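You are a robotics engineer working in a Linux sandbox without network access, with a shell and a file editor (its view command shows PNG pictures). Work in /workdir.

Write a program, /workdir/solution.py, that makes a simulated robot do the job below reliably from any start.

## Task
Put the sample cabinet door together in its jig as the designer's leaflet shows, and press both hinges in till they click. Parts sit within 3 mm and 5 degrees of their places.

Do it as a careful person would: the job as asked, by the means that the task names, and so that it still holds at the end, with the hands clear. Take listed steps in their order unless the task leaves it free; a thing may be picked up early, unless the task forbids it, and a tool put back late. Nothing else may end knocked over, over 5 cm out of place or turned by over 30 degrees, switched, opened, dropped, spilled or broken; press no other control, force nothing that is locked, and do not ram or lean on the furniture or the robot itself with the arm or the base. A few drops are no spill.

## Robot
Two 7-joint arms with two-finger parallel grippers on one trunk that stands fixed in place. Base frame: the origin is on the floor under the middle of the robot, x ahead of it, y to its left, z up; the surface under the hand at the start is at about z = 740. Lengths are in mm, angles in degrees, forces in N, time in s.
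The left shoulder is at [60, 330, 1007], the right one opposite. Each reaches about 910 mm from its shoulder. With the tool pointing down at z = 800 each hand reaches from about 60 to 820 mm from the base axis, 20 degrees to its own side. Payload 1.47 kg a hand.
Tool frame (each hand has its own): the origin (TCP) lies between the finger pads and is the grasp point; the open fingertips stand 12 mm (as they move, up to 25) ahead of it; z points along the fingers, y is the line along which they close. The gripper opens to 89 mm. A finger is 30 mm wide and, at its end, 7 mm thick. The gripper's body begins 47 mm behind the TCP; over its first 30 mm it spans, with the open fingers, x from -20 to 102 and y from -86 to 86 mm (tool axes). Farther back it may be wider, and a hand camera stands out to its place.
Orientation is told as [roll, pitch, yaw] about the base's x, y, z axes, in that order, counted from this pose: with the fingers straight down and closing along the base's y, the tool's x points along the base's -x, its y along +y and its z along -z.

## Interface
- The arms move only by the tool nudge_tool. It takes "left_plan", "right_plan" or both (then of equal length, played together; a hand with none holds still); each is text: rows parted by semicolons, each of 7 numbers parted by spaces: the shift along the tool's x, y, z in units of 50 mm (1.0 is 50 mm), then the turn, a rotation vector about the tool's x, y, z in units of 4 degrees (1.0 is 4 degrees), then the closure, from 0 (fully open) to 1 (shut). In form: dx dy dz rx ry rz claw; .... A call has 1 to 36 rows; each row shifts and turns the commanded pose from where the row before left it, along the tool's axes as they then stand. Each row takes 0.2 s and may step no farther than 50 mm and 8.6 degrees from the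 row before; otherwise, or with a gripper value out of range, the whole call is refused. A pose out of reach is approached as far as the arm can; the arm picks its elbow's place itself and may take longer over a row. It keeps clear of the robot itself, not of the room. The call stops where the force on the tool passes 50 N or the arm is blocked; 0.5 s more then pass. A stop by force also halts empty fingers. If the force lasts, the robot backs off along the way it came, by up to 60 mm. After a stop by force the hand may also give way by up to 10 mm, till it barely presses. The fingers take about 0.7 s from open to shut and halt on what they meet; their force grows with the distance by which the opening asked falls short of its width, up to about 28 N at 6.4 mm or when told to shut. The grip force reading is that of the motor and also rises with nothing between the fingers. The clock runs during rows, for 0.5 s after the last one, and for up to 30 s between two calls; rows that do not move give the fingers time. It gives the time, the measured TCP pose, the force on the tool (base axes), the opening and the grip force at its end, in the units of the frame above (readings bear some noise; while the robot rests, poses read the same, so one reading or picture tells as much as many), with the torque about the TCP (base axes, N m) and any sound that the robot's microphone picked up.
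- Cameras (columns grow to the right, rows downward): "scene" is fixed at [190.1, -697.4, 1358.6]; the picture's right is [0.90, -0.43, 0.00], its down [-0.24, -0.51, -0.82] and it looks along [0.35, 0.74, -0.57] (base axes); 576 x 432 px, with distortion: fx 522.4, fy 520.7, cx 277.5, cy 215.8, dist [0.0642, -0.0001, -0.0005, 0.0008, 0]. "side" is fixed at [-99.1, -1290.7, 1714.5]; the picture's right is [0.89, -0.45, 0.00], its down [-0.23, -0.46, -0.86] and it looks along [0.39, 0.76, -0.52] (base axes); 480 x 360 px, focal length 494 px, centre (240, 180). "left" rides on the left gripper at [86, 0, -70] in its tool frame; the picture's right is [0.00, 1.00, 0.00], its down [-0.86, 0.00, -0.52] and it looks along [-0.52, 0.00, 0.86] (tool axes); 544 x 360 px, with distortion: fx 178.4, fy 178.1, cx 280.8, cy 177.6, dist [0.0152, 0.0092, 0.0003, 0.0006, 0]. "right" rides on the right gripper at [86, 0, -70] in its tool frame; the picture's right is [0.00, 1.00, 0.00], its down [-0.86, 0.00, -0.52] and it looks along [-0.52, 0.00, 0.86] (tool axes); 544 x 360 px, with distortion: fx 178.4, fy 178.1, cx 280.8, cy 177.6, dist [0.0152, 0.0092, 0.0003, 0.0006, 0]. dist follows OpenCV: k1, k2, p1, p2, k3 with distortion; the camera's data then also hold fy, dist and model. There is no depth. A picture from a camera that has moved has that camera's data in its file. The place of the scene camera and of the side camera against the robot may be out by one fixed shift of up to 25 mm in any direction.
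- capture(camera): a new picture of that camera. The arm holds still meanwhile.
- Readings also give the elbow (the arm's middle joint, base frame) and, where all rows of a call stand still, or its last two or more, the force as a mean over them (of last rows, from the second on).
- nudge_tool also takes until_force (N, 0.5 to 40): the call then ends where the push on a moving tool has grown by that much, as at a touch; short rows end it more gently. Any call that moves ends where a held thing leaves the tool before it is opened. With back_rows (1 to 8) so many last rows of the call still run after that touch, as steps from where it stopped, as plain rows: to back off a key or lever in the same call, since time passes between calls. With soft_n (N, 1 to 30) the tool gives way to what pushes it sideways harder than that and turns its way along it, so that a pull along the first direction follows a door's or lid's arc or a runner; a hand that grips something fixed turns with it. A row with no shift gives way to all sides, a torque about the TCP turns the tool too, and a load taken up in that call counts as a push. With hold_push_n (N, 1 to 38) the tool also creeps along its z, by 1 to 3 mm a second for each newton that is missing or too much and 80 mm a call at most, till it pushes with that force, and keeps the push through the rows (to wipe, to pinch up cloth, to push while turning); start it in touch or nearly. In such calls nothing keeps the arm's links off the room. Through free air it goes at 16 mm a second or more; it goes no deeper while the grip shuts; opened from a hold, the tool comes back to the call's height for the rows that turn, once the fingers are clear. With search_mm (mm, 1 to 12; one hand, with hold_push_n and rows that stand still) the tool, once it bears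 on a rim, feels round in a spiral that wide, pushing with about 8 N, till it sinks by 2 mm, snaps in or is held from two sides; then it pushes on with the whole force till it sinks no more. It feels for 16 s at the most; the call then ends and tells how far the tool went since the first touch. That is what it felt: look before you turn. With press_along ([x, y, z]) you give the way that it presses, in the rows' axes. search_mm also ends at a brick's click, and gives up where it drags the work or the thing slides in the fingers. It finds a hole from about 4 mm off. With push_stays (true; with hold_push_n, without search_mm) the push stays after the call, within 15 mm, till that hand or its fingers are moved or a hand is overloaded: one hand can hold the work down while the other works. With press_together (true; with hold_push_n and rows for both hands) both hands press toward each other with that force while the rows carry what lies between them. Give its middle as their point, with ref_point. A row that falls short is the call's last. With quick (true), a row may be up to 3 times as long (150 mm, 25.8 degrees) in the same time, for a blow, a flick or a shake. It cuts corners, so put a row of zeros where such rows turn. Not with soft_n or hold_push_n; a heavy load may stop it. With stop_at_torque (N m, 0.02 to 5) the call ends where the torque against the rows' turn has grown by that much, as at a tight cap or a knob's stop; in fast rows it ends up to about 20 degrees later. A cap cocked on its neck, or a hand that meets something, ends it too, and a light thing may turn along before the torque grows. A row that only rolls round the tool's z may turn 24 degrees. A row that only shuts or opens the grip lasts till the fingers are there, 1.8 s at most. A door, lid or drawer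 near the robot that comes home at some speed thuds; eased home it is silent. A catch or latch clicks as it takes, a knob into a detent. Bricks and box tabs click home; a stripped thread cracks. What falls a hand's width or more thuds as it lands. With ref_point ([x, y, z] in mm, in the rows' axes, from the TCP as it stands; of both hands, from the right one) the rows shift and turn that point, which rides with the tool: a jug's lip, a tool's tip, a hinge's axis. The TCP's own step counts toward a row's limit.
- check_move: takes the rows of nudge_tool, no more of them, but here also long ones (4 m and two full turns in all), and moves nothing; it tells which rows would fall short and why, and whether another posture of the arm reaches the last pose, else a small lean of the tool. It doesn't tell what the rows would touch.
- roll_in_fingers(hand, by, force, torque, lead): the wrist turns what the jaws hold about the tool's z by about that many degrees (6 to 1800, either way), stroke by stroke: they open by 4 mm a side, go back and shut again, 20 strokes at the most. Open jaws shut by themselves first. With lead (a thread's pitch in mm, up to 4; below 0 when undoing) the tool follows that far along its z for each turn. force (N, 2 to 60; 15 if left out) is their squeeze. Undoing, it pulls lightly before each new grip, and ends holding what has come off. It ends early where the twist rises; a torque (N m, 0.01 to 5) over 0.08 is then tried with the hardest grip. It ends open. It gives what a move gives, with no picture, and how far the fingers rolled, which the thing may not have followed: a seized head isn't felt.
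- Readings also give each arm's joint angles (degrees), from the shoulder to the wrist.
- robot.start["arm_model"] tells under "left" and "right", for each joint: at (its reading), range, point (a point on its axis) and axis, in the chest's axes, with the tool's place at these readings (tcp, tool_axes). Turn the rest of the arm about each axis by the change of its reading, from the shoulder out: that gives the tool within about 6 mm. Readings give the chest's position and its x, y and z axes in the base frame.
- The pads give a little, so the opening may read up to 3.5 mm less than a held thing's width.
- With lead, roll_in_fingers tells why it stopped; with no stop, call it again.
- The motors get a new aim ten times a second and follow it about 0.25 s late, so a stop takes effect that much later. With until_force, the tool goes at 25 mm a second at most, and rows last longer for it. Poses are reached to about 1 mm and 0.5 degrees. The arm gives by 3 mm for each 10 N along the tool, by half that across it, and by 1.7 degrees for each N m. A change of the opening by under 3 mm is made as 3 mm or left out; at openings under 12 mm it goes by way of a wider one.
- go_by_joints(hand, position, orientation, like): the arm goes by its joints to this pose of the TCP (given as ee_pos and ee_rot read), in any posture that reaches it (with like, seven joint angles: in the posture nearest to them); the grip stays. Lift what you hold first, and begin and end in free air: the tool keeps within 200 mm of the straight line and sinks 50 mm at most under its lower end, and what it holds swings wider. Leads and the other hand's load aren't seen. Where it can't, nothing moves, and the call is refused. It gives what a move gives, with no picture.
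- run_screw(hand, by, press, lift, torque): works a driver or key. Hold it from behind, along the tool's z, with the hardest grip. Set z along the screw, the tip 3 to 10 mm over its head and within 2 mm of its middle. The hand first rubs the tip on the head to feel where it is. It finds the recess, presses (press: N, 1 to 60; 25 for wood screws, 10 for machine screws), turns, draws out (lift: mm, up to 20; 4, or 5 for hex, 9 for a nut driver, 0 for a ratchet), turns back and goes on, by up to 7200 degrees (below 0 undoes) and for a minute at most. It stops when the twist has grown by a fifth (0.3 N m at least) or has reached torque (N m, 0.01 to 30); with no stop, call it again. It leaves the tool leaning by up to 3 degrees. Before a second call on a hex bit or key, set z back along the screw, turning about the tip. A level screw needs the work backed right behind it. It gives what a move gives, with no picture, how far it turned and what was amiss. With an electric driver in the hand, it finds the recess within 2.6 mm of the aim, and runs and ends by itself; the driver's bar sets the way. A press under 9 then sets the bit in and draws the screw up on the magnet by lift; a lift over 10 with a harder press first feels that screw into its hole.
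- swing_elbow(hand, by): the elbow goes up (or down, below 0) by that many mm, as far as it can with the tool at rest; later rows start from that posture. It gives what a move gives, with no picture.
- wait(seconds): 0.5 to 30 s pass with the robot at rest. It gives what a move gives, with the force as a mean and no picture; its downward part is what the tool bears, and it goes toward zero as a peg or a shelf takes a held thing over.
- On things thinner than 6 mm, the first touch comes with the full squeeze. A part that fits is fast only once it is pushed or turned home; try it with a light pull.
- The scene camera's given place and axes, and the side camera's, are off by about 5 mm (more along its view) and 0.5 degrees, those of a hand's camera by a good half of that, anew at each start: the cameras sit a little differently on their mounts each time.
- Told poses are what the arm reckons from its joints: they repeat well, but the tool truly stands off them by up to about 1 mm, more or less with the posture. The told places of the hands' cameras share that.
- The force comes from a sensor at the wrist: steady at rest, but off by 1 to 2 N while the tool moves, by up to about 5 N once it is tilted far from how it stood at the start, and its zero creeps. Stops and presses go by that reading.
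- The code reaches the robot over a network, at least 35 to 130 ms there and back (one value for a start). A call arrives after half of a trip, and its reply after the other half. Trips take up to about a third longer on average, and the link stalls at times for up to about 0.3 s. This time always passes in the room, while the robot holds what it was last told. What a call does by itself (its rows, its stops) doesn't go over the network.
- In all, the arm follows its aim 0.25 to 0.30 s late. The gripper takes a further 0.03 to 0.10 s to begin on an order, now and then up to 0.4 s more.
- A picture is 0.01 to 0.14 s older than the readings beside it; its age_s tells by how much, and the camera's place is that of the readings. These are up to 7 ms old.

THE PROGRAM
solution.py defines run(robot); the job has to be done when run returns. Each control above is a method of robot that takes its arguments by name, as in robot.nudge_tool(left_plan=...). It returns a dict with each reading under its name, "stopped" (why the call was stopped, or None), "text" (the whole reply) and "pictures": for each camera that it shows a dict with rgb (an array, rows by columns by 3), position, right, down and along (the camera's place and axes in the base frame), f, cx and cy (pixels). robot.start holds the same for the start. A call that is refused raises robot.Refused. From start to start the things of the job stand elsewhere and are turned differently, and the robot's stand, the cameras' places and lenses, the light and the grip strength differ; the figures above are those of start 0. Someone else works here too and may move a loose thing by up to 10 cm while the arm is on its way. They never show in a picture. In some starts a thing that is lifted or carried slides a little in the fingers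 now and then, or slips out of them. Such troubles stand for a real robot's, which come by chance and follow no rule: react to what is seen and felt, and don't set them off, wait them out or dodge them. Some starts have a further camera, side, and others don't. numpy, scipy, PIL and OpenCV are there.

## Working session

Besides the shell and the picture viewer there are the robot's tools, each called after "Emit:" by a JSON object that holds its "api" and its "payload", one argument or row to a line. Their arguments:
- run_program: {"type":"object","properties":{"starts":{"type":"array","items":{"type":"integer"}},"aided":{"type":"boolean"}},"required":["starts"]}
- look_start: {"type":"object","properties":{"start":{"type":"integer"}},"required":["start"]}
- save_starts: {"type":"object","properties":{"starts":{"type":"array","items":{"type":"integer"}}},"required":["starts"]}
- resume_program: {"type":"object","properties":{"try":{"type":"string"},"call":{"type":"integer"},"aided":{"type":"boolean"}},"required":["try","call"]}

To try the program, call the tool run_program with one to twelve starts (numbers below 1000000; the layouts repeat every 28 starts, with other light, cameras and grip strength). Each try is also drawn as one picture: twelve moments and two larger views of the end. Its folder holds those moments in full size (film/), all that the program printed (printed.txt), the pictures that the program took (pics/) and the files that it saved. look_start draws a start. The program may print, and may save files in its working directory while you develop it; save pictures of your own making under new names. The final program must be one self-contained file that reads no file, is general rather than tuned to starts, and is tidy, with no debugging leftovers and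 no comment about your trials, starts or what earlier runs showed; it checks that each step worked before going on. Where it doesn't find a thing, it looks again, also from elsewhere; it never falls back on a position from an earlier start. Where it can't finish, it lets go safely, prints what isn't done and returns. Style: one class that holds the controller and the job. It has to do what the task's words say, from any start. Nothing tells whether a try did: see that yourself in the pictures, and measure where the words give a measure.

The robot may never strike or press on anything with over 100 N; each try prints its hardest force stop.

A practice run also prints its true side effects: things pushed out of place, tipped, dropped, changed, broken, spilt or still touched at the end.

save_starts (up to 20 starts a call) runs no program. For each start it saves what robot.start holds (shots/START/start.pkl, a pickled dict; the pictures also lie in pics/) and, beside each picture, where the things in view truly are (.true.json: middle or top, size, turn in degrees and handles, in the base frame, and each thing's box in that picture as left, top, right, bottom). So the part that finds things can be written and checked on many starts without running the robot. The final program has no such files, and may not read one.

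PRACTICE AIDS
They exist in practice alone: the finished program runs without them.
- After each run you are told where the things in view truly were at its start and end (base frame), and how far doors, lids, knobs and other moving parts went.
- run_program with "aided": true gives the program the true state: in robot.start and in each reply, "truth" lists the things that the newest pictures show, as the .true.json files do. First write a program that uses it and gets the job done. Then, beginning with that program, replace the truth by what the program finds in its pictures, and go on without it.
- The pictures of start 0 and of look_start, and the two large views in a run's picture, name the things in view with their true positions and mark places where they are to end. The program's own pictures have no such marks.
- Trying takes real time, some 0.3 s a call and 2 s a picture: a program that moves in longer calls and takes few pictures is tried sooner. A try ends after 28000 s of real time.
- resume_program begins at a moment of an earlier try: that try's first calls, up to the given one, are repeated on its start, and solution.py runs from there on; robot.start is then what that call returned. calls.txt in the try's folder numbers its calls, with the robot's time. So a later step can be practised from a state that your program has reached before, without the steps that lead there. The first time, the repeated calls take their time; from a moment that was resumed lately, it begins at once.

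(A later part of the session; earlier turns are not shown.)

```bash
cd /workdir && cat src/a_const.py src/g_grips.py src/h_seats.py src/n_plan.py
```

```text
"""Assembles the sample cabinet door in its jig and presses both hinges in.

Lengths are in mm. A pose is a 4x4 matrix. A box is a pose whose axes are scaled to its half
sizes, so a pose times a stack of boxes moves them. The jig's frame has its origin on the board
under the middle of the knob stile, x away from the robot and y toward the knob.
"""
import copy
import itertools
from types import SimpleNamespace

import cv2
import numpy as np
from scipy.sparse.csgraph import dijkstra
from scipy.spatial.transform import Rotation

HANDS = ("left", "right")
X, Y, Z = np.eye(3)
TOOL_DOWN = np.diag([-1.0, 1.0, -1.0])


# ---------------------------------------------------------------------------------------- grips

FINGER_PLAY = 12.0
APPROACH, LIFT, HOVER = 80.0, 60.0, 30.0
SKEWS = ([(0, 0)], [(15, 0), (-15, 0), (30, 0), (-30, 0), (0, 4), (0, 7), (0, 10)])
# Shifts along and across a part and turns about the vertical to try where it lands on a ledge.
DODGES = {"rail": [(1.5, 0, 0), (-1.5, 0, 0), (0, 2, 0), (0, -2, 0), (3, 0, 0), (-3, 0, 0),
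                   (0, 4, 0), (0, -4, 0), (5, 0, 0), (-5, 0, 0)],
          "slat": [(1.3, 0, 0), (-1.3, 0, 0), (0, 0, 0.8), (0, 0, -0.8), (2.5, 0, 0), (-2.5, 0, 0),
                   (1.3, 1.5, 0.8), (-1.3, -1.5, 0.8), (1.3, -1.5, -0.8), (-1.3, 1.5, -0.8)],
          "hinge stile": [(1.3, 0, 0), (-1.3, 0, 0), (0, 0, 0.5), (0, 0, -0.5), (0, 2, 0), (0, -2, 0),
                          (2.6, 0, 0), (-2.6, 0, 0)],
          "hinge": [(0, 1.6, 0), (0, -1.6, 0), (1.6, 0, 0), (-1.6, 0, 0), (0, 3.2, 0), (0, -3.2, 0),
                    (2.5, 2, 0), (-2.5, -2, 0), (2.5, -2, 0), (-2.5, 2, 0)]}
# How far short of its seat a part may be let go, with the cost of that, and the push that seats it.
SHORTS = {"slat": ((0, 0), (6, 1.5), (12, 3), (20, 4), (32, 5), (50, 6), (75, 7)),
          "hinge": ((5, 0), (8, 2))}
PUSHES = {"rail": 12, "slat": 8, "hinge stile": 20, "hinge": 40}
# Shifts along the tool's x and z and turns about its y by which a part may have slid.
SLIDES = [(0, 0, 0), (5, 0, 0), (-5, 0, 0), (0, 6, 0), (0, 0, 8), (0, 0, -8), (0, 12, 0),
          (12, 0, 0), (-12, 0, 0), (0, 0, 18), (0, 0, -18)]
DEAR = 10.0
MOST_MOVES, MOST_SETBACKS = 80, 18


def make_grips(shape, closing):
    """Tool poses in the part's frame that pinch it along one of its axes, and their costs."""
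    half = box_parts(shape.solids[0])[2]
    width, axis = 2 * half[closing], np.eye(3)[closing]
    short, long = sorted({0, 1, 2} - {closing}, key=lambda index: half[index])
    half = half.clip(max=90)

    def grid(short_ticks, long_ticks):
        return np.array([u * np.eye(3)[short] + v * np.eye(3)[long]
                         for u in short_ticks for v in long_ticks])

    touch, play, angles = half[[short, long]], half[[short, long]] - (2, 0), range(0, 360, 10)
    if shape is HINGE and closing == 2:
        touch, play, angles = (4, 4), (5, 12), (90,)
    elif shape is HINGE:
        touch[0] = 0.5
    face = grid(np.linspace(-1, 1, 12) * touch[0], np.linspace(-1, 1, 45) * touch[1])
    tips = grid(np.linspace(-1, 1, 11) * play[0], np.linspace(-1, 1, 13) * play[1])
    along = np.eye(3)[long]
    turns = np.array([turn(axis, angle) @ pose(rotation=np.c_[side * np.cross(axis, along), side * axis, along])
                      for angle in angles for side in (-1, 1)])
    tools = (np.array([pose(tip) for tip in tips])[:, None] @ turns).reshape(-1, 4, 4)
    local = apply(inverse(tools), face)
    touching = (np.abs(local[..., 0]) < 13.5) & (local[..., 2] < -1.5) & (local[..., 2] > -36)
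    counts = touching.sum(1)
    centres = touching @ face / counts.clip(1)[:, None]
    depths = -(touching * local[..., 2]).sum(1) / counts.clip(1)
    tools = tools @ shift(z=-fingertip(width))
    body = np.concatenate([gripper_boxes(width)[4:], gripper_boxes(width + FINGER_PLAY)[4:]])
    good = (counts > 0.3 * counts.max()) & (box_gaps(tools[:, None] @ body, 0, shape.solids).min(1) > 5)
    good &= box_gaps(tools[:, None] @ gripper_boxes(width)[4:6], 0, shape.solids).min(1) > 3
    costs = counts.max() / counts.clip(1) + ((centres / (25, 25, 45)) ** 2).sum(1) + ((3.7 - depths).clip(0) / 1.5) ** 2
    return SimpleNamespace(width=width, tools=tools[good], centres=centres[good], costs=costs[good])


GRIPS = {shape.name: [make_grips(shape, axis) for axis in axes]
         for shape, axes in ((RAIL, (1, 0)), (SLAT, (0, 2)), (STILE, (0,)), (HINGE, (1, 2)))}


def room_costs(tools, opening, sweeps, obstacles):
    """Grows as the gripper, swept from each tool pose, comes near obstacles; infinite at a touch."""
    solids, costs = gripper_boxes(opening), np.zeros(len(tools))
    sweeps = np.broadcast_to(sweeps, (len(tools), 3))
    for pieces, least, enough, scale in ((solids[:4], 1.4, 3.5, 2), (solids[4:], 4, 12.0, 6)):
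        live = np.flatnonzero(np.isfinite(costs))
        gaps = box_gaps(tools[live, None] @ pieces, sweeps[live, None], obstacles, enough).min(1)
        costs[live] += np.where(gaps > least, ((enough - gaps) / scale) ** 2, np.inf)
    return costs


def tip_poses(points, leans):
    """Poses that set the shut fingers' end on a point; dearer by lean and away from the first point."""
    turns = [turn(apply(turn(Z, heading), X), lean) @ turn(Z, yaw) @ pose(rotation=TOOL_DOWN)
             for lean in leans for heading in range(0, 360, 45 if lean else 360) for yaw in range(0, 360, 30)]
    tips = np.array([pose(point) @ turned for point in points for turned in turns])
    costs = np.linalg.norm(tips[:, :3, 3] - points[0], axis=1) / 10 + np.degrees(np.arccos(-tips[:, 2, 2].clip(-1))) / 2
    return tips @ shift(z=-fingertip(0)), costs


def make_goal(frame, cost=0.0, seat=None, short=0.0):
    """A pose at which to let go of a part: on the board, or in a seat and short of its end."""
    return SimpleNamespace(frame=shift(z=short) @ frame, home=frame, cost=cost, seat=seat, short=short,
                           depth=0.0 if seat is None else seat.depth - short)


def cheapest(plans):
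    return min((plan for plan in plans if plan is not None), key=lambda plan: plan.cost, default=None)


# ---------------------------------------------------------------------------------- the leaflet

SHOULDER = STILE_HEIGHT + RAIL_LENGTH
DOOR_TOP = SHOULDER + STILE_HEIGHT
HINGE_PROUD = 17.0
STILE_SEAT = shift(z=SHOULDER + STILE_HEIGHT / 2)


def make_seat(step, name, shape, kind, frame, mouth, guide, lead=0.0):
    """A part's place in the jig's frame.

    The part enters at the height of the mouth, after passing between other parts for the length
    of the lead. The guide is what a camera sees of the mouth.
    """
    foot = apply(frame @ shape.solids, -Z)[:, 2].min()
    return SimpleNamespace(step=step, name=name, shape=shape, kind=kind, frame=frame, guide=guide,
                           lead=lead, mouth=np.r_[frame[:2, 3], mouth], depth=mouth - foot + lead)


def rail_seat(name, kind, y):
    frame = shift(0, y, STILE_HEIGHT + RAIL_LENGTH / 2) @ turn(Z, 180 * (y > 0))
    return make_seat(0, name, RAIL, kind, frame, STILE_HEIGHT, JIG)


def rail_tops(places):
    edges = np.r_[box_edges(RAIL_BODY, True), TENON_EDGES[TENON_EDGES[:, 0, 2] > 0]].reshape(-1, 3)
    frames = [shift(0, y, SHOULDER - RAIL_LENGTH / 2) for y in places]
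    return make_shape(NO_BOXES, [apply(frame, edges).reshape(-1, 2, 3) for frame in frames], 3)


def slat_seat(row, kind, side):
    frame = shift(0, side * RAIL_PITCH / 2, STILE_HEIGHT - GROOVE_DEPTH + 40 * row - 20)
    return make_seat(row, f"the {kind} slat of row {row}", SLAT, kind, frame, SHOULDER,
                     rail_tops((0, side * RAIL_PITCH)), TENON_LENGTH)


def hinge_seat(name, y):
    guide = make_shape(NO_BOXES, [box_edges(STILE_SEAT @ STILE_BODY, True), ring(7.0) + (0, y, DOOR_TOP)], 4)
    return make_seat(5, name, HINGE, "hinge", shift(0, y, DOOR_TOP + HINGE_PROUD - HINGE_LENGTH / 2), DOOR_TOP, guide)


SEATS = [rail_seat("the middle rail", "middle", 0), rail_seat("the left end rail", "end", RAIL_PITCH),
         rail_seat("the right end rail", "end", -RAIL_PITCH),
         *[slat_seat(row, kind, side) for row in (1, 2, 3) for kind, side in (("teal", 1), ("cream", -1))],
         make_seat(4, "the hinge stile", STILE, "stile", STILE_SEAT, SHOULDER + TENON_LENGTH,
                   rail_tops((-RAIL_PITCH, 0, RAIL_PITCH))),
         hinge_seat("the left hinge", 130), hinge_seat("the right hinge", -130)]
LAST_STEP = {seat.shape.name: seat.step for seat in SEATS}

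    # ---- planning

    def reach_costs(self, hand, tools, ways):
        """What it costs the arm to stand at each tool pose and to go the ways from it."""
        arm, obstacles = self.arms[hand], self.obstacles()
        keys = np.c_[tools[:, :3, 3] / 25, tools[:, :3, 1:3].reshape(-1, 6) * 10].round()
        _, chosen, spread = np.unique(keys + 0.0, axis=0, return_index=True, return_inverse=True)
        joints, costs = self.postures(hand, tools[chosen], obstacles)
        for way in ways:
            live = np.flatnonzero(np.isfinite(costs))
            if len(live):
                moved, arrived = solve_joints(arm, way(tools[chosen[live]]), joints[live], 20)
                costs[live] = np.where(arrived, np.maximum(costs[live], self.posture_costs(
                    hand, moved, obstacles)), np.inf)
        return costs[spread.ravel()], joints[spread.ravel()]

    def pick_options(self, hand, part, frame, grips, skews):
        """The tool poses, opening and costs of the grips on the part, for each skew of the hand.

        A skewed hand is yawed or leans outward; as it closes, the part turns to suit it. It meets
        the part while its fingertips are still drawn back, and so may ride over a flat one.
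        """
        obstacles, frames, options = self.obstacles(without=part), [frame], []
        if part.shape is HINGE:
            level = levelled(frame, 2)
            level = min(level, level @ turn(Z, 90), key=lambda spun: abs(spun[2, 1]))
            spins = range(0, 180, 30) if abs(frame[2, 2]) > 0.7 else (0, 15, -15)
            spins = range(0, 360, 15) if grips.width == HINGE_LENGTH else spins
            frames = [level @ turn(Z, spin) for spin in spins]
        for start, (yaw, lean) in itertools.product(frames, skews):
            tools, pivots = start @ grips.tools, apply(start, grips.centres)
            half_height = np.abs((start @ part.shape.solids[0])[2, :3]).sum()
            pivots[:, 2] = start[2, 3] - half_height
            outward = unit(np.cross(pivots - self.arms[hand].points[0], Z))
            turns = Rotation.from_rotvec(yaw * Z + lean * outward, degrees=True).as_matrix()
            tools[:, :3, 3] = pivots + np.einsum("nij,nj->ni", turns, tools[:, :3, 3] - pivots)
            tools[:, :3, :3] = turns @ tools[:, :3, :3]
            opening = min(FULL_OPENING, grips.width / np.cos(np.radians(yaw)) + FINGER_PLAY
                          + 40 * np.tan(np.radians(abs(yaw) + lean)))
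            late = (fingertip(grips.width) - fingertip(opening - FINGER_PLAY)) / (0.6 * half_height)
            costs = (yaw / 15) ** 2 + (lean / 3) ** 2 + (tools[:, 2, 1] / 0.5) ** 2 + late ** 4
            costs[tools[:, 2, 2] > 0.2] = np.inf
            for failed in self.failed_grasps:
                costs += 3 * np.exp(-(((tools - failed)[:, :3] / (0.3, 0.3, 0.3, 20)) ** 2).sum((1, 2)))
            live = np.flatnonzero(np.isfinite(costs))
            costs[live] += room_costs(tools[live], opening, -APPROACH * tools[live, :3, 2], obstacles)
            live = np.flatnonzero(np.isfinite(costs))
            costs[live] += room_costs(tools[live], grips.width, LIFT * Z, obstacles) / 2
            live = np.flatnonzero(np.isfinite(costs))
            lifted = (tools[live] @ inverse(grips.tools[live]))[:, None] @ shrunk(part.shape.solids, 3)
            costs[live] += np.where(box_gaps(lifted, LIFT * Z, obstacles, 1.0).min(1) > 0, 0, 10)
            options.append(SimpleNamespace(tools=tools, costs=costs, opening=opening))
        return options

    def place_options(self, part, goals, grips, wanted):
        """For each goal, the tool poses that bring the part there in the wanted grips, and costs."""
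        obstacles, options = self.obstacles(without=part), []
        loose = np.concatenate([NO_BOXES] + [other.pose @ other.shape.solids for other in self.loose(part)])
        for goal in goals:
            tools = goal.frame @ grips.tools
            free = box_gaps(goal.home @ part.shape.solids, (goal.depth + goal.short) * Z, loose).min() > 0
            costs = np.where(wanted & free & (tools[:, 2, 2] < 0.3), goal.cost, np.inf)
            for opening in (grips.width + FINGER_PLAY, grips.width):
                live = np.flatnonzero(np.isfinite(costs))
                costs[live] = np.maximum(costs[live], goal.cost + room_costs(
                    tools[live], opening, (goal.depth + HOVER) * Z, obstacles))
            if goal.seat is not None:
                sight = unit(apply(tools, CAMERA_MOUNT[:3, 3]) + (goal.depth + 5) * Z
                             - apply(self.jig, goal.seat.mouth))
                costs += ((0.6 - sight[:, 2]).clip(0) / 0.15) ** 2
            options.append(SimpleNamespace(tools=tools, costs=costs, goal=goal))
        return options

    def add_reach(self, hand, options, wanted, ways, before=None):
        """Each wanted grip's best option once the arm's reach is counted: cost, index, posture."""
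        costs = np.where(wanted, [option.costs for option in options], np.inf)
        joints, live = np.zeros(costs.shape + (7,)), np.isfinite(costs)
        if live.any():
            tools = np.array([option.tools for option in options])[live]
            extra, joints[live] = self.reach_costs(hand, tools, ways)
            costs[live] += extra
        if before is not None:
            costs += np.abs(joints - before).max(-1) / 200
        best, each = costs.argmin(0), np.arange(costs.shape[1])
        return costs[best, each], best, joints[best, each]

    def plans(self, hand, part, frame, goals, skews):
        """The best way, for each kind of grip, to take the part from the frame to one of the goals."""
        rise = max(goal.depth for goal in goals) + HOVER
        for grips in GRIPS[part.shape.name]:
            picks = self.pick_options(hand, part, frame, grips, skews)
            wanted = np.isfinite([pick.costs for pick in picks]).any(0)
            places = self.place_options(part, goals, grips, wanted)
            wanted &= np.isfinite([place.costs for place in places]).any(0)
            pick_costs, pick, pick_joints = self.add_reach(hand, picks, wanted, (
                lambda tools: tools @ shift(z=-APPROACH), lambda tools: shift(z=LIFT) @ tools))
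            place_costs, place, place_joints = self.add_reach(hand, places, np.isfinite(pick_costs), (
                lambda tools: shift(z=rise) @ tools,), pick_joints)
            costs = grips.costs + pick_costs + place_costs
            best = costs.argmin()
            if np.isfinite(costs[best]):
                yield SimpleNamespace(
                    hand=hand, part=part, cost=costs[best], width=grips.width,
                    grip=inverse(grips.tools[best]), opening=picks[pick[best]].opening,
                    grasp=picks[pick[best]].tools[best], pick_joints=pick_joints[best],
                    goal=places[place[best]].goal, place_joints=place_joints[best],
                    detail=(grips.costs[best], pick_costs[best], place_costs[best]))

    def hands_for(self, point):
        return sorted(HANDS, key=lambda hand: np.linalg.norm(point - self.arms[hand].points[0]))

    def direct_plan(self, part, goals):
        """The cheapest way to a goal in one grip; harder ways are tried only while it is dear."""
        found = []
        for skews, hand in itertools.product(SKEWS if goals else (), self.hands_for(part.pose[:3, 3])):
            found += self.plans(hand, part, part.pose, goals, skews)
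            if found and cheapest(found).cost < min(goal.cost for goal in goals) + 6:
                break
        return cheapest(found)

    def cramping(self, part):
        """What stands on the board beside this part, with the room that hands need by the door."""
        return np.concatenate([self.fixtures(), self.leaflet, self.part_solids(without=part),
                               [self.jig @ box(50, 215, (0, DOOR_TOP))]])

    def open_ways(self, part):
        """Level shifts that the part is free to make, those that lead to most room first."""
        solids, shoulder = part.pose @ part.shape.solids, self.arms[self.hands_for(part.pose[:3, 3])[0]].points[0]
        ways = np.array([apply(turn(Z, heading), length * X) for heading in range(0, 360, 15) for length in (30, 55, 80)])
        movers = np.array([pose(4 * unit(way) + Z) @ shrunk(solids, 3) for way in ways])
        ways = ways[(box_gaps(movers, ways[:, None], self.obstacles(without=part), 1.0).min(1) > 0)
                    & on_table(self.jig, part.pose[:3, 3] + 2 * ways)]
        points = box_skin(solids[:1], 25) + ways[:, None]
        room = box_distance(points, self.cramping(part), 40.0).mean(1) if len(ways) else 0
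        reach = np.linalg.norm((part.pose[:3, 3] + ways - shoulder)[:, :2], axis=1)
        merit = room - ((reach - 500) / 50) ** 2 + 10 * over_board(self.jig, points).mean(1)
        return ways[np.argsort(self.random.uniform(0, 4, len(ways)) - merit)]

    def resting_places(self, hand, part):
        """For each heading, a free and handy place where the part could lie on the board."""
        shape, shoulder = part.shape, self.arms[hand].points[0]
        flat = np.eye(4) if shape is STILE else turn(Y, 90)
        extent = np.abs((flat @ shape.solids)[:, :3]).sum(2).max(0)
        spots = np.array([shift(x, y, extent[2]) for x in range(-160, 181, 15) for y in range(-380, 381, 15)])
        obstacles = self.cramping(part)
        for yaw in range(0, 360, 30):
            frames = self.jig @ spots @ turn(Z, yaw)
            corners = apply(frames, list(itertools.product(*zip(extent * 0.7, extent * -0.7))))
            room = box_gaps(frames @ box(*extent), LIFT * Z, obstacles, 45.0)
            reach = np.linalg.norm(frames[:, :2, 3] - shoulder[:2], axis=1)
            costs = ((45 - room) / 15) ** 2 + ((reach - 500) / 100) ** 2
            costs[(room < 10) | ~over_board(self.jig, corners).all(1)] = np.inf
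            if np.isfinite(costs.min()):
                yield frames[costs.argmin()] @ flat

    def staging_plan(self, part, goals, then):
        """A move to a place from which the part gets to a goal, as things will then stand."""
        for hand in self.hands_for(part.pose[:3, 3]):
            stops = []
            for frame in self.resting_places(hand, part):
                onward = cheapest(then.plans(hand, part, frame, goals, SKEWS[0]))
                if onward is not None and onward.cost < DEAR - 1:
                    stops += [make_goal(frame @ same, cost=onward.cost + 3) for same in part.shape.symmetries]
            plan = self.direct_plan(part, stops)
            if plan is not None:
                return plan
        return None

    def plan(self, part, goals):
        """The next move of the part: to a goal, or else to a place from which it can get there."""
        direct = self.direct_plan(part, goals)
        if not goals or (direct is not None and direct.cost < DEAR):
            return direct
        return cheapest([direct, self.staging_plan(part, goals, self)])

    def clearing_plan(self, part, goals):
        """A move that takes away a loose part that lies near this one or near its goals."""
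        cramped = np.concatenate([frame @ part.shape.solids for frame in [part.pose] + [goal.home for goal in goals]])
        gaps = [(box_gaps(cramped, LIFT * Z, other.pose @ other.shape.solids, 40.0).min(), other)
                for other in self.loose(part)]
        for gap, other in sorted(gaps, key=lambda pair: pair[0]):
            if gap < 30:
                places = self.resting_places(self.hands_for(other.pose[:3, 3])[0], other)
                plan = self.direct_plan(other, [make_goal(frame @ same) for frame in places
                                                for same in other.shape.symmetries])
                if plan is not None:
                    return plan
        return None

    def foreseen(self, part):
        """The seat that the part would get last, and a copy of the assembler as things then stand."""
        last = [seat for seat in SEATS if seat.kind == self.reading_of(part)[0]
                and (seat.shape is not RAIL or any(seat is empty for empty in self.empty_seats()))][-1]
        then = copy.copy(self)
        then.parts = [other for other in self.loose() if other is part or LAST_STEP[other.shape.name] > last.step] + [
            SimpleNamespace(shape=seat.shape, pose=self.jig @ seat.frame, seat=seat, hand=None)
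            for seat in SEATS if seat.step <= last.step and seat is not last]
        return last, then
```

```bash
cd /workdir && cat src/q_hands.py src/r_job.py
```

```text
    # ---- handling

    def holding(self, hand, width, askew=2.5):
        return width - 5 < self.opening(hand) < width + askew

    def held_pose(self, part):
        return self.tool(part.hand) @ part.grip

    def go_near(self, hand, target, joints):
        """Travels to the target in the posture that is nearest to these joints."""
        joints, arrived = solve_joints(self.arms[hand], target[None], joints[None])
        return arrived[0] and self.travel(hand, joints[0])

    def carry(self, part, frame, step=10.0, **options):
        """Moves the held part straight to this pose; tells if the call stopped."""
        return self.slide(part.hand, frame @ inverse(part.grip), step, **options)

    def pick(self, plan):
        """Takes hold of the part and lifts it; tells if that worked."""
        hand, part, grasp, views = plan.hand, plan.part, plan.grasp, []
        if not (self.make_ready(hand, plan.opening)
                and self.go_near(hand, grasp @ shift(z=-APPROACH), plan.pick_joints)):
            return False
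        for back in (APPROACH / 2, 0):
            views.append(self.snap(hand))
            frame, score = self.refit(part, views, (2, 2.5))
            yaw = np.degrees(part.pose[:3, :3] @ twist_between(part.pose, frame)[3:])[2]
            self.note("pick", back, score, frame[:3, 3] - part.pose[:3, 3], yaw, view=views[-1], part=part, frame=frame)
            grasp = pose(frame[:3, 3]) @ turn(Z, yaw) @ pose(-part.pose[:3, 3]) @ plan.grasp
            part.refuted = score < 0.45 or self.refit(part, views[-1:], (2, 2.5))[1] < 0.3
            if part.refuted or self.slide(hand, grasp @ shift(z=-back), 4, until_force=6):
                return False
        self.set_opening(hand, 0)
        if not self.holding(hand, plan.width, 6):
            self.set_opening(hand, plan.opening)
            return False
        part.hand, part.grip, part.width, self.held[hand] = hand, plan.grip, plan.width, part
        plan.grasp = self.aim(hand)
        return not self.slide(hand, shift(z=LIFT) @ plan.grasp, 5, until_force=12) and self.holding(hand, plan.width)

    def line_up(self, plan):
        """Brings the part over its goal and gives the goal as the camera sees it there, or None."""
        hand, part, goal = plan.hand, plan.part, plan.goal
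        jig, views = self.jig, []
        if not self.go_near(hand, shift(z=goal.depth + HOVER) @ goal.frame @ inverse(part.grip), plan.place_joints):
            return None
        for height in (HOVER / 3, 4):
            views.append(self.snap(hand))
            if not self.check_grip(part, views[-1]):
                return None
            if goal.seat is not None:
                jig, plan.goal = self.sight(goal.seat, views), self.clear_goal(part, goal)
                if jig is None or plan.goal is None:
                    plan.goal = goal
                    return None
            frame = jig @ inverse(self.jig) @ plan.goal.frame
            if self.carry(part, shift(z=plan.goal.depth + height) @ frame, 4, until_force=6):
                return None
        return frame

    def clear_goal(self, part, goal):
        """The goal, or the lowest above it, that the gripper has room for as it now holds the part."""
        seat, gripper = goal.seat, inverse(part.grip) @ gripper_boxes(part.width)
        for short in np.arange(goal.short, seat.depth - seat.lead - 4):
            raised = make_goal(goal.home, goal.cost, seat, short)
            if box_gaps(raised.frame @ gripper, (raised.depth + 4) * Z, self.obstacles()).min() > 0.5:
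                return raised
        return None

    def feel_down(self, plan, frame):
        """Lowers the part by feel and gives the height by which it stays short of the frame.

        The hand gives way to side forces; where the part lands on a ledge, it tries beside that.
        """
        hand, part, goal = plan.hand, plan.part, plan.goal
        mouth = goal.depth - (0 if goal.seat is None else goal.seat.lead)
        firm = 3.0 if part.shape is SLAT else 7.0
        rest, dodges = self.force(hand), DODGES[part.shape.name] if goal.seat else []
        give, dodge, height, left, stalls, tried = np.zeros(3), np.eye(4), mouth - 2, np.inf, 0, 0
        for _ in range(90):
            stopped = self.carry(part, pose(give + height * Z) @ frame @ dodge, 2, until_force=firm + 7)
            if not self.holding(hand, plan.width):
                return np.inf
            push, left = self.force(hand) - rest, (self.held_pose(part) - frame)[2, 3]
            self.note("feel", height, left, push, give[:2], stopped)
            if left < (3 if push[2] > 2.5 or stopped else 0.5 if goal.short else -3):
                break
            side = push * (1, 1, 0) * (np.abs(push) > 0.7)
            give = (give + (0.35 * side).clip(-0.8, 0.8)).clip(-4, 4)
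            if push[2] < firm and not stopped:
                height = max(height - 25, 8) if 10.5 < height < mouth - 6 else height - 2.3
                stalls = 0
            elif side.any() and stalls < 2:
                stalls += 1
            elif tried < (len(dodges) if left > mouth - 6 else min(2, len(dodges))):
                self.slide(hand, shift(z=2.5) @ self.tool(hand), 2)
                if left > mouth - 6:
                    self.check_grip(part, self.snap(hand), left > mouth + 2 or tried == len(dodges) - 3)
                    give = np.zeros(3)
                (x, y, yaw), tried = dodges[tried], tried + 1
                height, dodge = (self.held_pose(part) - frame)[2, 3], shift(x, y) @ turn(Z, yaw)
                self.carry(part, pose(give + height * Z) @ frame @ dodge, 1, until_force=firm + 7)
                height, stalls = left - 2, 0
            else:
                break
        return left

    def let_go(self, part):
        hand, part.pose = part.hand, self.held_pose(part)
        self.set_opening(hand, max(self.opening(hand), part.width) + FINGER_PLAY)
        part.hand = self.held[hand] = None
        self.withdraw(hand)

    def set_down(self, part):
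        """Lowers a part that is still in the fingers till it touches something, and lets go."""
        if self.opening(part.hand) > 2:
            self.slide(part.hand, shift(z=-400) @ self.aim(part.hand), 12, until_force=3)
        self.let_go(part)

    def put_back(self, plan):
        """Returns a part that is still in the fingers to where it was taken from, and lets go."""
        hand, part = plan.hand, plan.part
        if self.opening(hand) > 2 and self.go_near(hand, shift(z=LIFT) @ plan.grasp, plan.pick_joints):
            self.slide(hand, shift(z=-5) @ plan.grasp, 2, until_force=3)
            self.let_go(part)
        else:
            self.set_down(part)

    def poise(self, part, tools, costs, hover, way=0.0):
        """Brings shut fingers to the hover from one of the poses, with room to go the way from it.

        Gives the hand and that pose, or None twice.
        """
        obstacles = self.obstacles(without=part)
        for sweep in (hover, way):
            costs = costs + room_costs(tools, 0, sweep, obstacles)
            tools, costs = tools[np.isfinite(costs)], costs[np.isfinite(costs)]
        for hand in self.hands_for(part.pose[:3, 3]):
            near = np.flatnonzero(within_reach(self.arms[hand], tools))
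            best = near[np.argsort(costs[near])[:200]]
            if len(best):
                totals = costs[best] + self.reach_costs(hand, tools[best], (
                    lambda low: pose(hover) @ low, lambda low: pose(way) @ low))[0]
                if np.isfinite(totals).any() and self.make_ready(hand, 0):
                    index = self.reach_any(hand, pose(hover) @ tools[best], totals)
                    if index is not None:
                        return hand, tools[best[index]]
        return None, None

    def bear_down(self, hand, tool, height, force):
        """Lowers the hand from that height over the pose till it pushes so hard or hears a click."""
        self.slide(hand, shift(z=height) @ tool, 4, until_force=3)
        rest, heard = self.force(hand), len(self.clicks)
        for _ in range(60):
            push, left = (self.force(hand) - rest)[2], (self.tool(hand) - tool)[2, 3]
            self.note("press", left, self.force(hand) - rest)
            if (push > force or left < -6 or len(self.clicks) > heard
                    or self.slide(hand, shift(z=-3) @ self.aim(hand), 1.5)):
                break

    def press(self, part, goal):
        """Pushes the part home with the shut fingers; gives how far above its place it stays."""
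        above = (part.pose - goal.home)[2, 3]
        top = np.r_[part.pose[:2, 3], np.abs((goal.home @ part.shape.solids)[:, 2]).sum(1).max()]
        hand, tool = self.poise(part, *tip_poses([top], (0, 5, 10)), (above + LIFT) * Z)
        if hand is None:
            return np.inf
        self.bear_down(hand, tool, above + 6, PUSHES[part.shape.name])
        left = (self.tool(hand) - tool)[2, 3]
        self.slide(hand, shift(z=above + LIFT) @ tool, 5)
        return left

    def push_along(self, part, way):
        """Pushes the part that way from behind; tells if the fingers had room for it."""
        line = part.pose[:3, 3] - np.outer(range(0, 240, 2), unit(way))
        gaps = box_distance(line[:, None] + np.outer(range(0, 61, 10), Z), part.pose @ part.shape.solids, 20)
        points = [line[np.argmax(gaps.min(1) > 18)] + aside * np.cross(Z, unit(way)) + up * Z
                  for aside in (0, -8, 8) for up in (-2, 1, 4)]
        stroke = way + 8 * unit(way)
        hand, tool = self.poise(part, *tip_poses(points, (0, 15, 30)), LIFT * Z, stroke)
        if hand is None:
            return False
        self.note("shove push", part.shape.name, way, hand)
        if not self.slide(hand, tool, 4, until_force=3):
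            self.slide(hand, pose(stroke) @ tool, 4, until_force=6)
        self.slide(hand, pose(LIFT * Z - 4 * unit(way)) @ self.tool(hand), 5)
        return True

    def drag_along(self, part, way):
        """Bears on the part's top and draws or tips it that way; tells if the fingers had room.

        Steeply leaning fingers have to touch with their lowest corner, or the part slips from under them.
        """
        body, eye = part.pose @ part.shape.solids[:1], part.pose[:3, 3] + 1000 * Z
        length = body[0, :3, box_parts(body)[2].argmax()]
        sights = unit(part.pose[:3, 3] + np.outer((0, -0.3, 0.3, -0.6, 0.6), length) - eye)
        tools, costs = tip_poses(eye + sights * (first_hits(eye, sights, body)[0][:, None] - 2), (0, 15, 30, 45))
        touches = np.array(list(itertools.product((-11, -8, 0, 8, 11), (-5, 0, 5))))
        slopes = tools[:, 2, :2] @ touches.T
        hang = slopes - slopes.min(1, keepdims=True)
        firm = (hang < 1) | (tools[:, 2, 2:3] < -0.95)
        hand, tool = self.poise(part, (tools[:, None] @ [shift(-x, -y) for x, y in touches])[firm],
                                (costs[:, None] + hang + ((touches / 7.5) ** 4).sum(1))[firm],
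                                LIFT * Z + 25 * unit(way), way)
        if hand is None:
            return False
        self.note("shove drag", part.shape.name, way, hand)
        self.bear_down(hand, tool, 14, 3)
        self.slide(hand, pose(way) @ self.aim(hand), 3, until_force=8)
        self.slide(hand, shift(z=LIFT) @ self.tool(hand), 5)
        return True

    def shove(self, part):
        """Moves a part that no grip suits into the open, by the means not tried last if it can."""
        ways = self.open_ways(part)
        for means in sorted((self.push_along, self.drag_along), key=lambda means: means == self.last_means):
            if any(means(part, way) for way in ways[:30]):
                self.last_means = means
                return True
        return False

    # ---- the job

    def goals_for(self, part, seats):
        """Every way round in which the part could be let go in one of the seats."""
        kind, right_way, _ = self.reading_of(part)
        turns = [np.eye(4), turn(Z, 180)] if kind == "middle" else [np.eye(4)]
        shorts = SHORTS.get(part.shape.name, ((0, 0),))
        return [make_goal(self.jig @ seat.frame @ about @ same @ right_way, cost, seat, short)
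                for seat in seats if seat.kind == kind
                for about in turns for same in part.shape.symmetries for short, cost in shorts
                if short < seat.depth - seat.lead - 6]

    def started_in(self, part, goals):
        """The goal whose seat the part already stands in, the right way round, or None."""
        for goal in goals:
            offset, angle = part.pose[:3, 3] - goal.home[:3, 3], apart(goal.home, part.pose)[1]
            if (np.hypot(*offset[:2]) < 5 and -4 < offset[2] < goal.seat.depth - goal.seat.lead
                    and angle < (25 if part.shape is HINGE else 8)):
                return goal
        return None

    def move(self, plan):
        """Carries out the plan; tells if the part was let go at its goal."""
        part, reading, left = plan.part, self.reading_of(plan.part)[:2], np.inf
        if self.pick(plan):
            frame = self.line_up(plan)
            kind, right_way, _ = self.reading_of(part)
            if frame is not None and kind == reading[0] and np.allclose(right_way, reading[1]):
                left = self.feel_down(plan, frame)
        self.note("left", left)
        goal = plan.goal
        if left > (goal.depth - goal.seat.lead - 3 if goal.seat else 8):
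            self.failed_grasps.append(plan.grasp)
            if part.hand:
                self.put_back(plan)
            return False
        self.let_go(part)
        part.pressed, view = False, self.snap(plan.hand)
        if goal.seat is None:
            part.views = [view]
            part.pose, score = self.refit(part, [view], (2, 3))
            self.note("staged", score, view=view, part=part, frame=part.pose)
            return score > 0.4
        if left < 3 and not goal.short:
            part.pose, part.views = frame, [view]
            self.note("seated", self.refit(part, [view], (1, 0.7), (3, 2))[1], view=view, part=part, frame=part.pose)
            if not self.shows(part, [view]):
                return False
            self.book(part, goal)
        return True

    def book(self, part, goal):
        """Counts the part as seated, unless it is a rail whose grooves prove wrong there."""
        if part.shape is RAIL:
            part.signs = part.signs.clip(-0.5, 0.5)
            self.study(part, part.views)
            self.examine(part, both=True)
            self.note("grooves", part.signs)
        if self.started_in(part, self.goals_for(part, [goal.seat])):
            part.pose, part.seat = goal.home, goal.seat

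    def push_home(self, part, goal):
        left = self.press(part, goal)
        self.note("pressed", left)
        part.pressed = True
        clicked = any(np.linalg.norm(click - goal.home[:3, 3]) < 70 for click in self.clicks)
        if not (clicked and abs(left) < 6 if part.shape is HINGE else abs(left) < 2.5):
            return False
        part.pose, part.views = goal.home, []
        self.book(part, goal)
        return True

    def early_plan(self, seats):
        """A move of a part that is within reach now but would hardly be so later, or None."""
        for part in self.loose():
            if part.handy:
                continue
            seat, then = self.foreseen(part)
            later = then.direct_plan(part, self.goals_for(part, [seat]))
            if later is None or later.cost > DEAR:
                self.examine(part)
                seat, then = self.foreseen(part)
                later = then.plan(part, self.goals_for(part, [seat]))
                now = (self.plan(part, self.goals_for(part, seats))
                       or self.staging_plan(part, self.goals_for(part, [seat]), then))
                self.note("early", part.shape.name, later and later.cost, now and now.cost)
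                if now is not None and (later is None or now.cost < later.cost - 3):
                    return now
            part.handy = later is not None
        return None

    def next_plan(self, seats):
        """The easiest move toward filling the seats, or else one that makes room for that."""
        parts = [part for part in self.loose() if self.goals_for(part, seats)]
        plans = [self.direct_plan(part, self.goals_for(part, seats)) for part in parts]
        for index in np.argsort([plan.cost if plan else np.inf for plan in plans]):
            self.examine(parts[index])
            plan = self.plan(parts[index], self.goals_for(parts[index], seats))
            if plan is not None:
                return plan
        return cheapest(self.clearing_plan(part, self.goals_for(part, seats)) for part in parts)

    def advance(self, seats):
        """One move toward filling the seats; tells if it went as planned."""
        for part in self.loose():
            goal = self.started_in(part, self.goals_for(part, seats))
            if goal and not part.pressed:
                return self.push_home(part, goal)
        plan = self.early_plan(seats) or self.next_plan(seats)
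        self.note("plan", *([plan.hand, plan.part.shape.name, plan.goal.seat and plan.goal.seat.name, plan.cost, np.array(plan.detail), plan.goal.short, plan.width, inverse(plan.grip)[:3, 2:].T.ravel(), plan.part.signs] if plan else []))
        if plan is None:
            stuck = [part for part in self.loose() if self.goals_for(part, seats)]
        else:
            failures = sum(apart(failed, plan.grasp)[0] < 40 for failed in self.failed_grasps)
            stuck = [plan.part] if plan.cost + 6 * failures > 3 * DEAR else []
        if any(self.shove(part) for part in stuck):
            self.failed_grasps = []
            return False
        return plan is not None and self.move(plan)

    def look_again(self):
        """Looks the whole board over, and then the table round it if a part is still missing."""
        top = max([STILE_HEIGHT] + [seat.mouth[2] + seat.lead for seat in self.open_seats()])
        unseen = np.array([box(30, 215, (0, top + 55)), UNSEEN[1]])
        views = self.survey(SURVEY, unseen)
        fits = [fit_pose(views, JIG, guess, NO_BOXES, ((10, 10, 0.5), (0.05, 0.05, 2)))
                for guess in (self.jig, find_board(views))]
        scores = [support(views, JIG, fit, NO_BOXES)[0] for fit in fits]
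        jig = fits[int(scores[1] > scores[0] + 0.1)]
        for part in self.parts:
            part.pose = jig @ inverse(self.jig) @ part.pose
        self.note("jig moved", twist_between(self.jig, jig), np.array(scores))
        self.jig = jig
        self.take_stock(views)
        if len(self.parts) < len(SEATS):
            self.take_stock(views + self.survey(SEARCH, unseen))

    def attempt(self, step, *arguments):
        """Runs a step; where the robot refuses a call, the step has failed."""
        try:
            return step(*arguments)
        except self.robot.Refused:
            self.empty_hands()
            return False

    def empty_hands(self):
        for part in filter(None, list(self.held.values())):
            self.set_down(part)

    def build(self):
        """Fills the seats in the leaflet's order, for as long as there is hope."""
        setbacks = 0
        for _ in range(MOST_MOVES):
            seats = self.open_seats()
            if not seats or setbacks == MOST_SETBACKS:
                break
            self.mark()
            if not self.attempt(self.advance, seats):
                setbacks += 1
                self.note("SETBACK", say=True)
                self.attempt(self.look_again)
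            elif len(self.parts) < len(SEATS) and any(seat.step > seats[0].step for seat in self.open_seats()):
                self.attempt(self.look_again)

    def stand_back(self):
        self.empty_hands()
        if self.working is not None:
            self.park(self.working)

    def run(self):
        try:
            self.take_stock(self.find_jig())
            self.build()
        except Exception as error:
            self.note("ERROR", __import__("traceback").format_exc(), say=True)
            print(f"Stopped early: {error!r}")
        self.attempt(self.stand_back)
        undone = [seat.name for seat in self.empty_seats()]
        print("Not in place: " + ", ".join(undone) if undone else "The door is assembled.")


def run(robot):
    DoorAssembler(robot).run()
```

```bash
cd /workdir && cat src/o_handle.py src/p_job.py; cat dev/drop.py; cat sb.sh tr.sh rs.sh
```

```text
    # ---- keeping track of the parts

    def screens(self, without=None):
        return np.concatenate([self.jig @ ROOM[:2], shift(x=10) @ self.leaflet, self.fixtures(),
                               self.part_solids(without)])

    def loose(self, without=None):
        return [part for part in self.parts if not (part.seat or part.hand or part is without)]

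    def look_from(self, points, direction, hands=None, in_the_way=NO_BOXES, nearest=140):
        """A close picture that shows the points from about that direction, or None."""
        middle, screens = np.mean(points, 0), np.concatenate([self.screens(), in_the_way])
        sights = unit(unit(direction) + 0.45 * self.random.uniform(-1, 1, (24, 3)))
        eyes = middle + sights * nearest * self.random.uniform(1, 1.65, (24, 1))
        eyes = [eye for eye in eyes if eye[2] > middle[2] + 30
                and hidden(eye, points, screens, -0.5).mean() < 0.35]
        for hand in hands or self.hands_for(middle) if eyes else ():
            outward = unit(np.cross(middle - self.arms[hand].points[0], Z))
            turns = [turn(outward, lean) @ turn(Z, yaw) @ pose(rotation=TOOL_DOWN) @ pose(-CAMERA_MOUNT[:3, 3])
                     for lean in (0, 20, 40) for yaw in range(0, 360, 30)]
            tools = np.array([pose(eye) @ lean for eye in eyes for lean in turns])
            local = apply(inverse(tools), points)
            flat = apply(inverse(CAMERA_MOUNT), local.reshape(-1, 3))
            shown = ((np.abs(flat[:, :2]) < flat[:, 2:] * (1.2, 0.85)).all(1)
                     & ~hidden(CAMERA_MOUNT[:3, 3], local.reshape(-1, 3), gripper_boxes(FULL_OPENING)[:-2], 2))
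            tools = tools[shown.reshape(len(tools), -1).all(1)]
            tools = tools[box_gaps(tools[:, None] @ gripper_sweep(FULL_OPENING, 0), 0, self.obstacles(), 16.0).min(1) > 15]
            if len(tools) and self.make_ready(hand, FULL_OPENING):
                offsets = apply(tools, CAMERA_MOUNT[:3, 3]) - middle
                if self.reach_any(hand, tools, np.linalg.norm(offsets, axis=1) / 30
                                  + 5 * np.linalg.norm(unit(offsets) - unit(direction), axis=1)) is not None:
                    return self.snap(hand)
        return None

    def refit(self, part, views, slack, reaches=(4, 3, 2, 2)):
        """The part's pose as the views show it, and how well they bear it out."""
        views, screens = views_for(part.shape, views), self.screens(without=part)
        frame = fit_pose(views, part.shape, part.pose, screens, slack, reaches)
        score = support(views, part.shape, frame, screens, 1.5)[0]
        return lying_flat(frame, self.jig) if part.shape is HINGE else frame, score

    def fit_grip(self, part, views, slides, slack):
        """The held part's likeliest pose from each of the slides in the fingers, and its support."""
        shape, screens, tool = part.shape, self.screens(), self.tool(part.hand)
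        raw = views[-1]
        views, closing = views_for(shape, views), np.abs(part.grip[1, :3])
        slack = (0.4 + np.multiply(slack[0], 1 - closing), 0.3 + slack[1] * closing)
        fits = [fit_pose(views, shape, tool @ shift(x, 0, z) @ turn(Y, angle) @ part.grip, screens, slack,
                         (8, 5, 3, 2)) for x, z, angle in slides]
        scores = [support(views, shape, fit, screens)[0] + 0.05 * (not any(slide))
                  for fit, slide in zip(fits, slides)]
        frame = fits[np.argmax(scores)]
        self.note("grip%d" % len(views), max(scores), twist_between(tool @ part.grip, frame) * (1, 1, 1, 57, 57, 57), self.truth(part, frame), view=raw, part=part, frame=frame)
        return frame, max(scores)

    def check_grip(self, part, view, doubtful=False):
        """Measures how the part sits in the fingers; tells if the pictures show it there.

        The hand's own camera sees a slat edge on and can only tell where it ends. If the part
        seems to have slid, the other hand's camera looks at it from the side.
        """
        shape, believed = part.shape, self.held_pose(part)
        edge_on = shape is SLAT and abs(part.grip[1, 0]) > 0.7
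        if edge_on:
            paint = usual(body_colour([view], shape, believed, NO_BOXES))
            painted = SimpleNamespace(**{**vars(view), "paint": paint if paint.any() else None})
            frame, score = self.fit_grip(part, [painted], SLIDES[:1], ((0, 4, 0), 0))
        else:
            frame, score = self.fit_grip(part, [view], SLIDES[:7], (5, 6))
        corners = box_edges(shape.solids[0]).reshape(-1, 3)

        def moved():
            return np.linalg.norm(apply(frame, corners) - apply(believed, corners), axis=1).max()

        if doubtful or score < 0.3 or moved() > 3.5:
            beside = self.look_at_load(part)
            if beside is not None:
                frame, score = self.fit_grip(part, [view, beside], SLIDES, (6, 8))
            doubtful = moved() > 2
        if not doubtful and (edge_on or shape is HINGE):
            frame = believed
        if score < 0.3:
            return False
        part.pose, part.grip = frame, inverse(view.tool) @ frame
        self.study(part, [view])
        view.gripper = np.concatenate([view.gripper, frame @ shape.solids])
        return True

    def look_at_load(self, part):
        """A picture of the held part from the side, taken by the other hand, or None."""
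        tool, watcher = self.tool(part.hand), other_hand(part.hand)
        gripper = tool @ gripper_boxes(self.opening(part.hand))
        points = apply(self.held_pose(part) @ part.shape.solids[0], list(itertools.product((-1, 1), repeat=3)))
        toward = unit((self.arms[watcher].points[0] - tool[:3, 3]) * (1, 1, 0))
        side = tool[:3, 1] * np.sign(tool[:3, 1] @ toward)
        view = self.look_from(points, side + 0.5 * toward + 0.6 * Z, [watcher], gripper, 180)
        if view is not None:
            view.gripper = np.concatenate([view.gripper, gripper])
        self.park(watcher)
        return view

    def sight(self, seat, views):
        """The jig's pose that lays the seat's mouth on the pictures; None if it is not there."""
        built = [inverse(self.jig) @ part.pose @ part.shape.screens for part in self.parts if part.seat]
        loose = [part.pose @ part.shape.solids for part in self.loose()]
        guide = SimpleNamespace(outline=seat.guide.outline, screens=np.concatenate([JIG.solids, *built]))
        screens = np.concatenate([NO_BOXES, *loose])
        jig = fit_pose(views, guide, self.jig, screens, ((1.5, 1.5, 0.5), (0.05, 0.05, 0.2)), (4, 3, 2, 2))
        score, count = support(views, guide, jig, screens)
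        self.note("sight", score, count, apply(jig, seat.mouth) - apply(self.jig, seat.mouth), np.degrees(twist_between(self.jig, jig)[5]), view=views[-1], shapes=[(guide, jig)])
        if count < 12:
            return self.jig
        return jig if score > 0.35 else None

    def shows(self, part, views):
        return self.refit(part, views, (1, 0.7), (3, 2))[1] > 0.4

    def look_in_seat(self, seat, views):
        """The pose of a part that sits in the seat or is on its way in, or None."""
        shape, screens = seat.shape, self.screens()
        views = views_for(shape, nearest_views(views, apply(self.jig, seat.mouth), 6))
        frames = [shift(z=height) @ self.jig @ seat.frame for height in np.arange(0, seat.depth + 2, 3)]
        frame = max(frames, key=lambda guess: support(views, shape, guess, screens, 2.0)[0])
        frame = fit_pose(views, shape, frame, screens, (2, 2), (3, 2, 2))
        self.note("in seat", seat.name, likelihood(views, shape, frame, screens))
        return frame if likelihood(views, shape, frame, screens) > SURE else None

    def take_stock(self, views):
        """Finds all the parts in the views; what was learnt of those that have not moved is kept."""
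        known, self.views = [part for part in self.parts if not part.refuted], views
        gone = [part.seat.step for part in known if part.seat and part.shape.name in (RAIL.name, STILE.name)
                and not self.shows(part, views)]
        self.parts = [part for part in known if part.seat and part.seat.step < min(gone, default=99)]
        for seat in self.open_seats() if known else ():
            self.add_part(seat.shape, self.look_in_seat(seat, views), known)
        for shape in (STILE, SLAT, RAIL, HINGE):
            expected = [part.pose for part in known if part.shape is shape]
            for frame in find_parts(views, shape, self.missing(shape), self.jig, self.screens(),
                                    expected or self.jig @ RACK_PLACES[:6 * (shape is SLAT)]):
                self.add_part(shape, frame, known)
        for part in self.loose():
            if not part.signs.any():
                self.study(part, views)
        self.note("stock", [(part.shape.name, part.pose[:3, 3].round(), part.signs) for part in self.parts if not part.seat])

    def add_part(self, shape, frame, known):
        if frame is not None:
            signs = [part.signs for part in known if part.shape is shape
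                     and np.all(np.less(apart(part.pose, frame), (5, 10)))]
            self.parts.append(SimpleNamespace(
                shape=shape, pose=lying_flat(frame, self.jig) if shape is HINGE else frame,
                views=nearest_views(self.views, frame[:3, 3], 3), signs=sum(signs[:1], np.zeros(2)),
                hand=None, grip=None, width=None, seat=None, pressed=False, handy=False, refuted=False))

    def missing(self, shape):
        return sum(seat.shape is shape for seat in SEATS) - sum(part.shape is shape for part in self.parts)

    def empty_seats(self):
        filled = {part.seat.name for part in self.parts if part.seat}
        return [seat for seat in SEATS if seat.name not in filled]

    def open_seats(self):
        """The empty seats of the first step that is not finished."""
        empty = self.empty_seats()
        return [seat for seat in empty if seat.step == empty[0].step]

    def study(self, part, views):
        """Adds up what the views tell of the part's colour, its grooves or its screw."""
        screens = self.screens(without=part)
        if part.shape is SLAT:
            teal = usual(warmth(body_colour(views, SLAT, part.pose, screens))) < TEAL
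            part.signs += (-1, 1)[int(teal)]
        elif part.shape is HINGE:
            part.signs += sum(screw_signs(view, part.pose, screens) for view in views)
        elif part.shape is RAIL:
            for view in views:
                trust = np.clip((support([view], RAIL, part.pose, screens)[0] - 0.45) / 0.25, 0, 1)
                part.signs += trust * groove_signs(view, part.pose, screens)

    def reading_of(self, part):
        """The part's kind, the turn that sets its frame the right way round, and how sure that is."""
        if part.shape is SLAT:
            return "teal" if part.signs[0] > 0 else "cream", np.eye(4), np.inf
        if part.shape is STILE:
            return "stile", np.eye(4), np.inf
        if part.shape is HINGE:
            return "hinge", turn(Y, 180 * (part.signs[0] > part.signs[1])), 0.6 * np.ptp(part.signs)
        wanted = [seat.kind for seat in self.empty_seats() if seat.shape is RAIL]
        signs = [part.signs] + [other.signs.clip(-2, 2) for other in self.loose(part) if other.shape is RAIL]
        signs += [np.zeros(2)] * (len(wanted) - len(signs))
        grooves = np.array([(1, 1), (-1, 1), (1, -1)]) / 2
        scores = np.full(3, -np.inf)
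        for kinds in itertools.product(range(3), repeat=len(signs)):
            if kinds.count(0) == wanted.count("middle"):
                scores[kinds[0]] = max(scores[kinds[0]], (grooves[list(kinds)] * signs).sum())
        best = scores.argmax()
        return "end" if best else "middle", turn(Z, 180 * (best == 2)), np.ptp(np.sort(scores)[1:])

    def examine(self, part, both=False):
        """Looks at a rail's sides or a hinge's ends till it is clear which is which, or both are seen."""
        for index in np.tile(np.argsort(np.abs(part.signs)), 2):
            if (abs(part.signs[index]) / 2 if both else self.reading_of(part)[2]) > CERTAIN:
                continue
            side = 2 * index - 1
            if part.shape is RAIL:
                points, normal = [(x, side * 23, z) for x in (-5, 5) for z in (-30, 0, 30)], side * Y
            else:
                points, normal = [(x, y, side * 17) for x in (-3, 3) for y in (-3, 3)], side * Z
            view = self.look_from(apply(part.pose, points), part.pose[:3, :3] @ normal + 0.8 * Z)
            if view is not None:
                frame, score = self.refit(part, part.views + [view], (1.5, 2))
                if score > LIKELY:
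                    part.pose, part.views = frame, part.views + [view]
                    self.study(part, [view])
                self.note("examine", side, score, part.signs, view=view, part=part, frame=frame)

# dev: lets parts fall on the way, to exercise the recovery
import random as _r
DROP_P=0.3; DROP_MAX=3
_pick,_swing,_lineup=DoorAssembler.pick,DoorAssembler.swing,DoorAssembler.line_up
def _drop(self,hand):
    self.dropin=None; self.drops=getattr(self,'drops',0)+1; part=self.held[hand]
    self.note('INJECT drop',part.shape.name,apply(inverse(self.jig),self.held_pose(part)[:3,3]).round(),say=True)
    self.set_opening(hand,min(88,part.width+14)); self.nudge(hand,np.zeros((3,6))); self.set_opening(hand,0)
def _lu(self,plan):
    rr=_r.Random(int(self.robot.n*7+abs(self.jig[0,3])*1000)); self.dropin=None
    if rr.random()<DROP_P and getattr(self,'drops',0)<DROP_MAX:
        if rr.random()<0.1: _drop(self,plan.hand); return None
        self.dropin=rr.uniform(0.55,0.99)*np.abs(plan.place_joints-self.joints(plan.hand)).max()
    out=_lineup(self,plan); self.dropin=None
    return out
def _sw(self,hand,goal,splits=3):
    if self.held[hand] and getattr(self,'dropin',None) is not None and splits==3:
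        q=self.joints(hand); d=np.abs(goal-q).max()
        if d>self.dropin:
            _swing(self,hand,q+(goal-q)*self.dropin/d,2); _drop(self,hand); return False
        self.dropin-=d
    return _swing(self,hand,goal,splits)
DoorAssembler.line_up=_lu; DoorAssembler.swing=_sw
#!/bin/bash
# usage: sb.sh runprefix : one line per setback with its last notes
for d in /workdir/runs/$1*; do echo "== ${d##*/}"; W=400 ./tr.sh ${d##*/} | python3 -c "
import sys,re
L=[l.strip() for l in sys.stdin]; plan=''
for i,l in enumerate(L):
    w=l.split()
    if len(w)>1 and w[1]=='plan': plan=' '.join(w[2:]).split('[')[0]
    if 'SETBACK' in l:
        prev=[x for x in L[max(0,i-4):i] if 'checkpoint' not in x and ' left inf' not in x and not re.match(r'\d+ (plan|early)',x)][-${2:-2}:]
        print(w[0],plan,'|',' | '.join(re.sub(r'; the commanded.*|stopped in row \d+ \(\w+ hand\)|^#?\d+ (t\S+)?','',x)[:${3:-75}] for x in prev))
    elif re.search('FALSE|ERROR|shove|refused',l) or ('stocked' in l and 'stocked 12' not in l): print('   ',l[:120])
    elif 'grooves' in l and min(abs(float(x)) for x in re.findall(r'-?[\d.]+',l)[1:])<1.5: print('   ',l)
"; done
#!/bin/bash
# usage: tr.sh rundir [fromcall] [tocall] : notes only, with call numbers
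awk -v a=${2:-0} -v b=${3:-99999} '/^#/{n=substr($1,2)+0; if($0~/stopped|sound|heard/ && $0!~/changed by as much/ && n>=a && n<=b) print substr($0,1,12) substr($0,index($0," o")); next} n>=a && n<=b {print n, $0}' /workdir/runs/$1*/trace.txt | sed 's/   > //; s/  */ /g; s/\[ /[/g; s/array//g' | cut -c1-${W:-170}
#!/bin/bash
# usage: rs.sh rundirprefix call : build a solution that resumes from a checkpoint
d=$(ls -d /workdir/runs/$1*)
cat > /workdir/dev/resume.py <<F
def run(robot):
    A,_=restore(robot,'$d/ck$(printf %03d $2).pkl')
    $3
    A.build(); A.park(A.working); print([s.name for s in A.open_seats()])
F
/workdir/build.sh dev/log.py dev/resume.py
```

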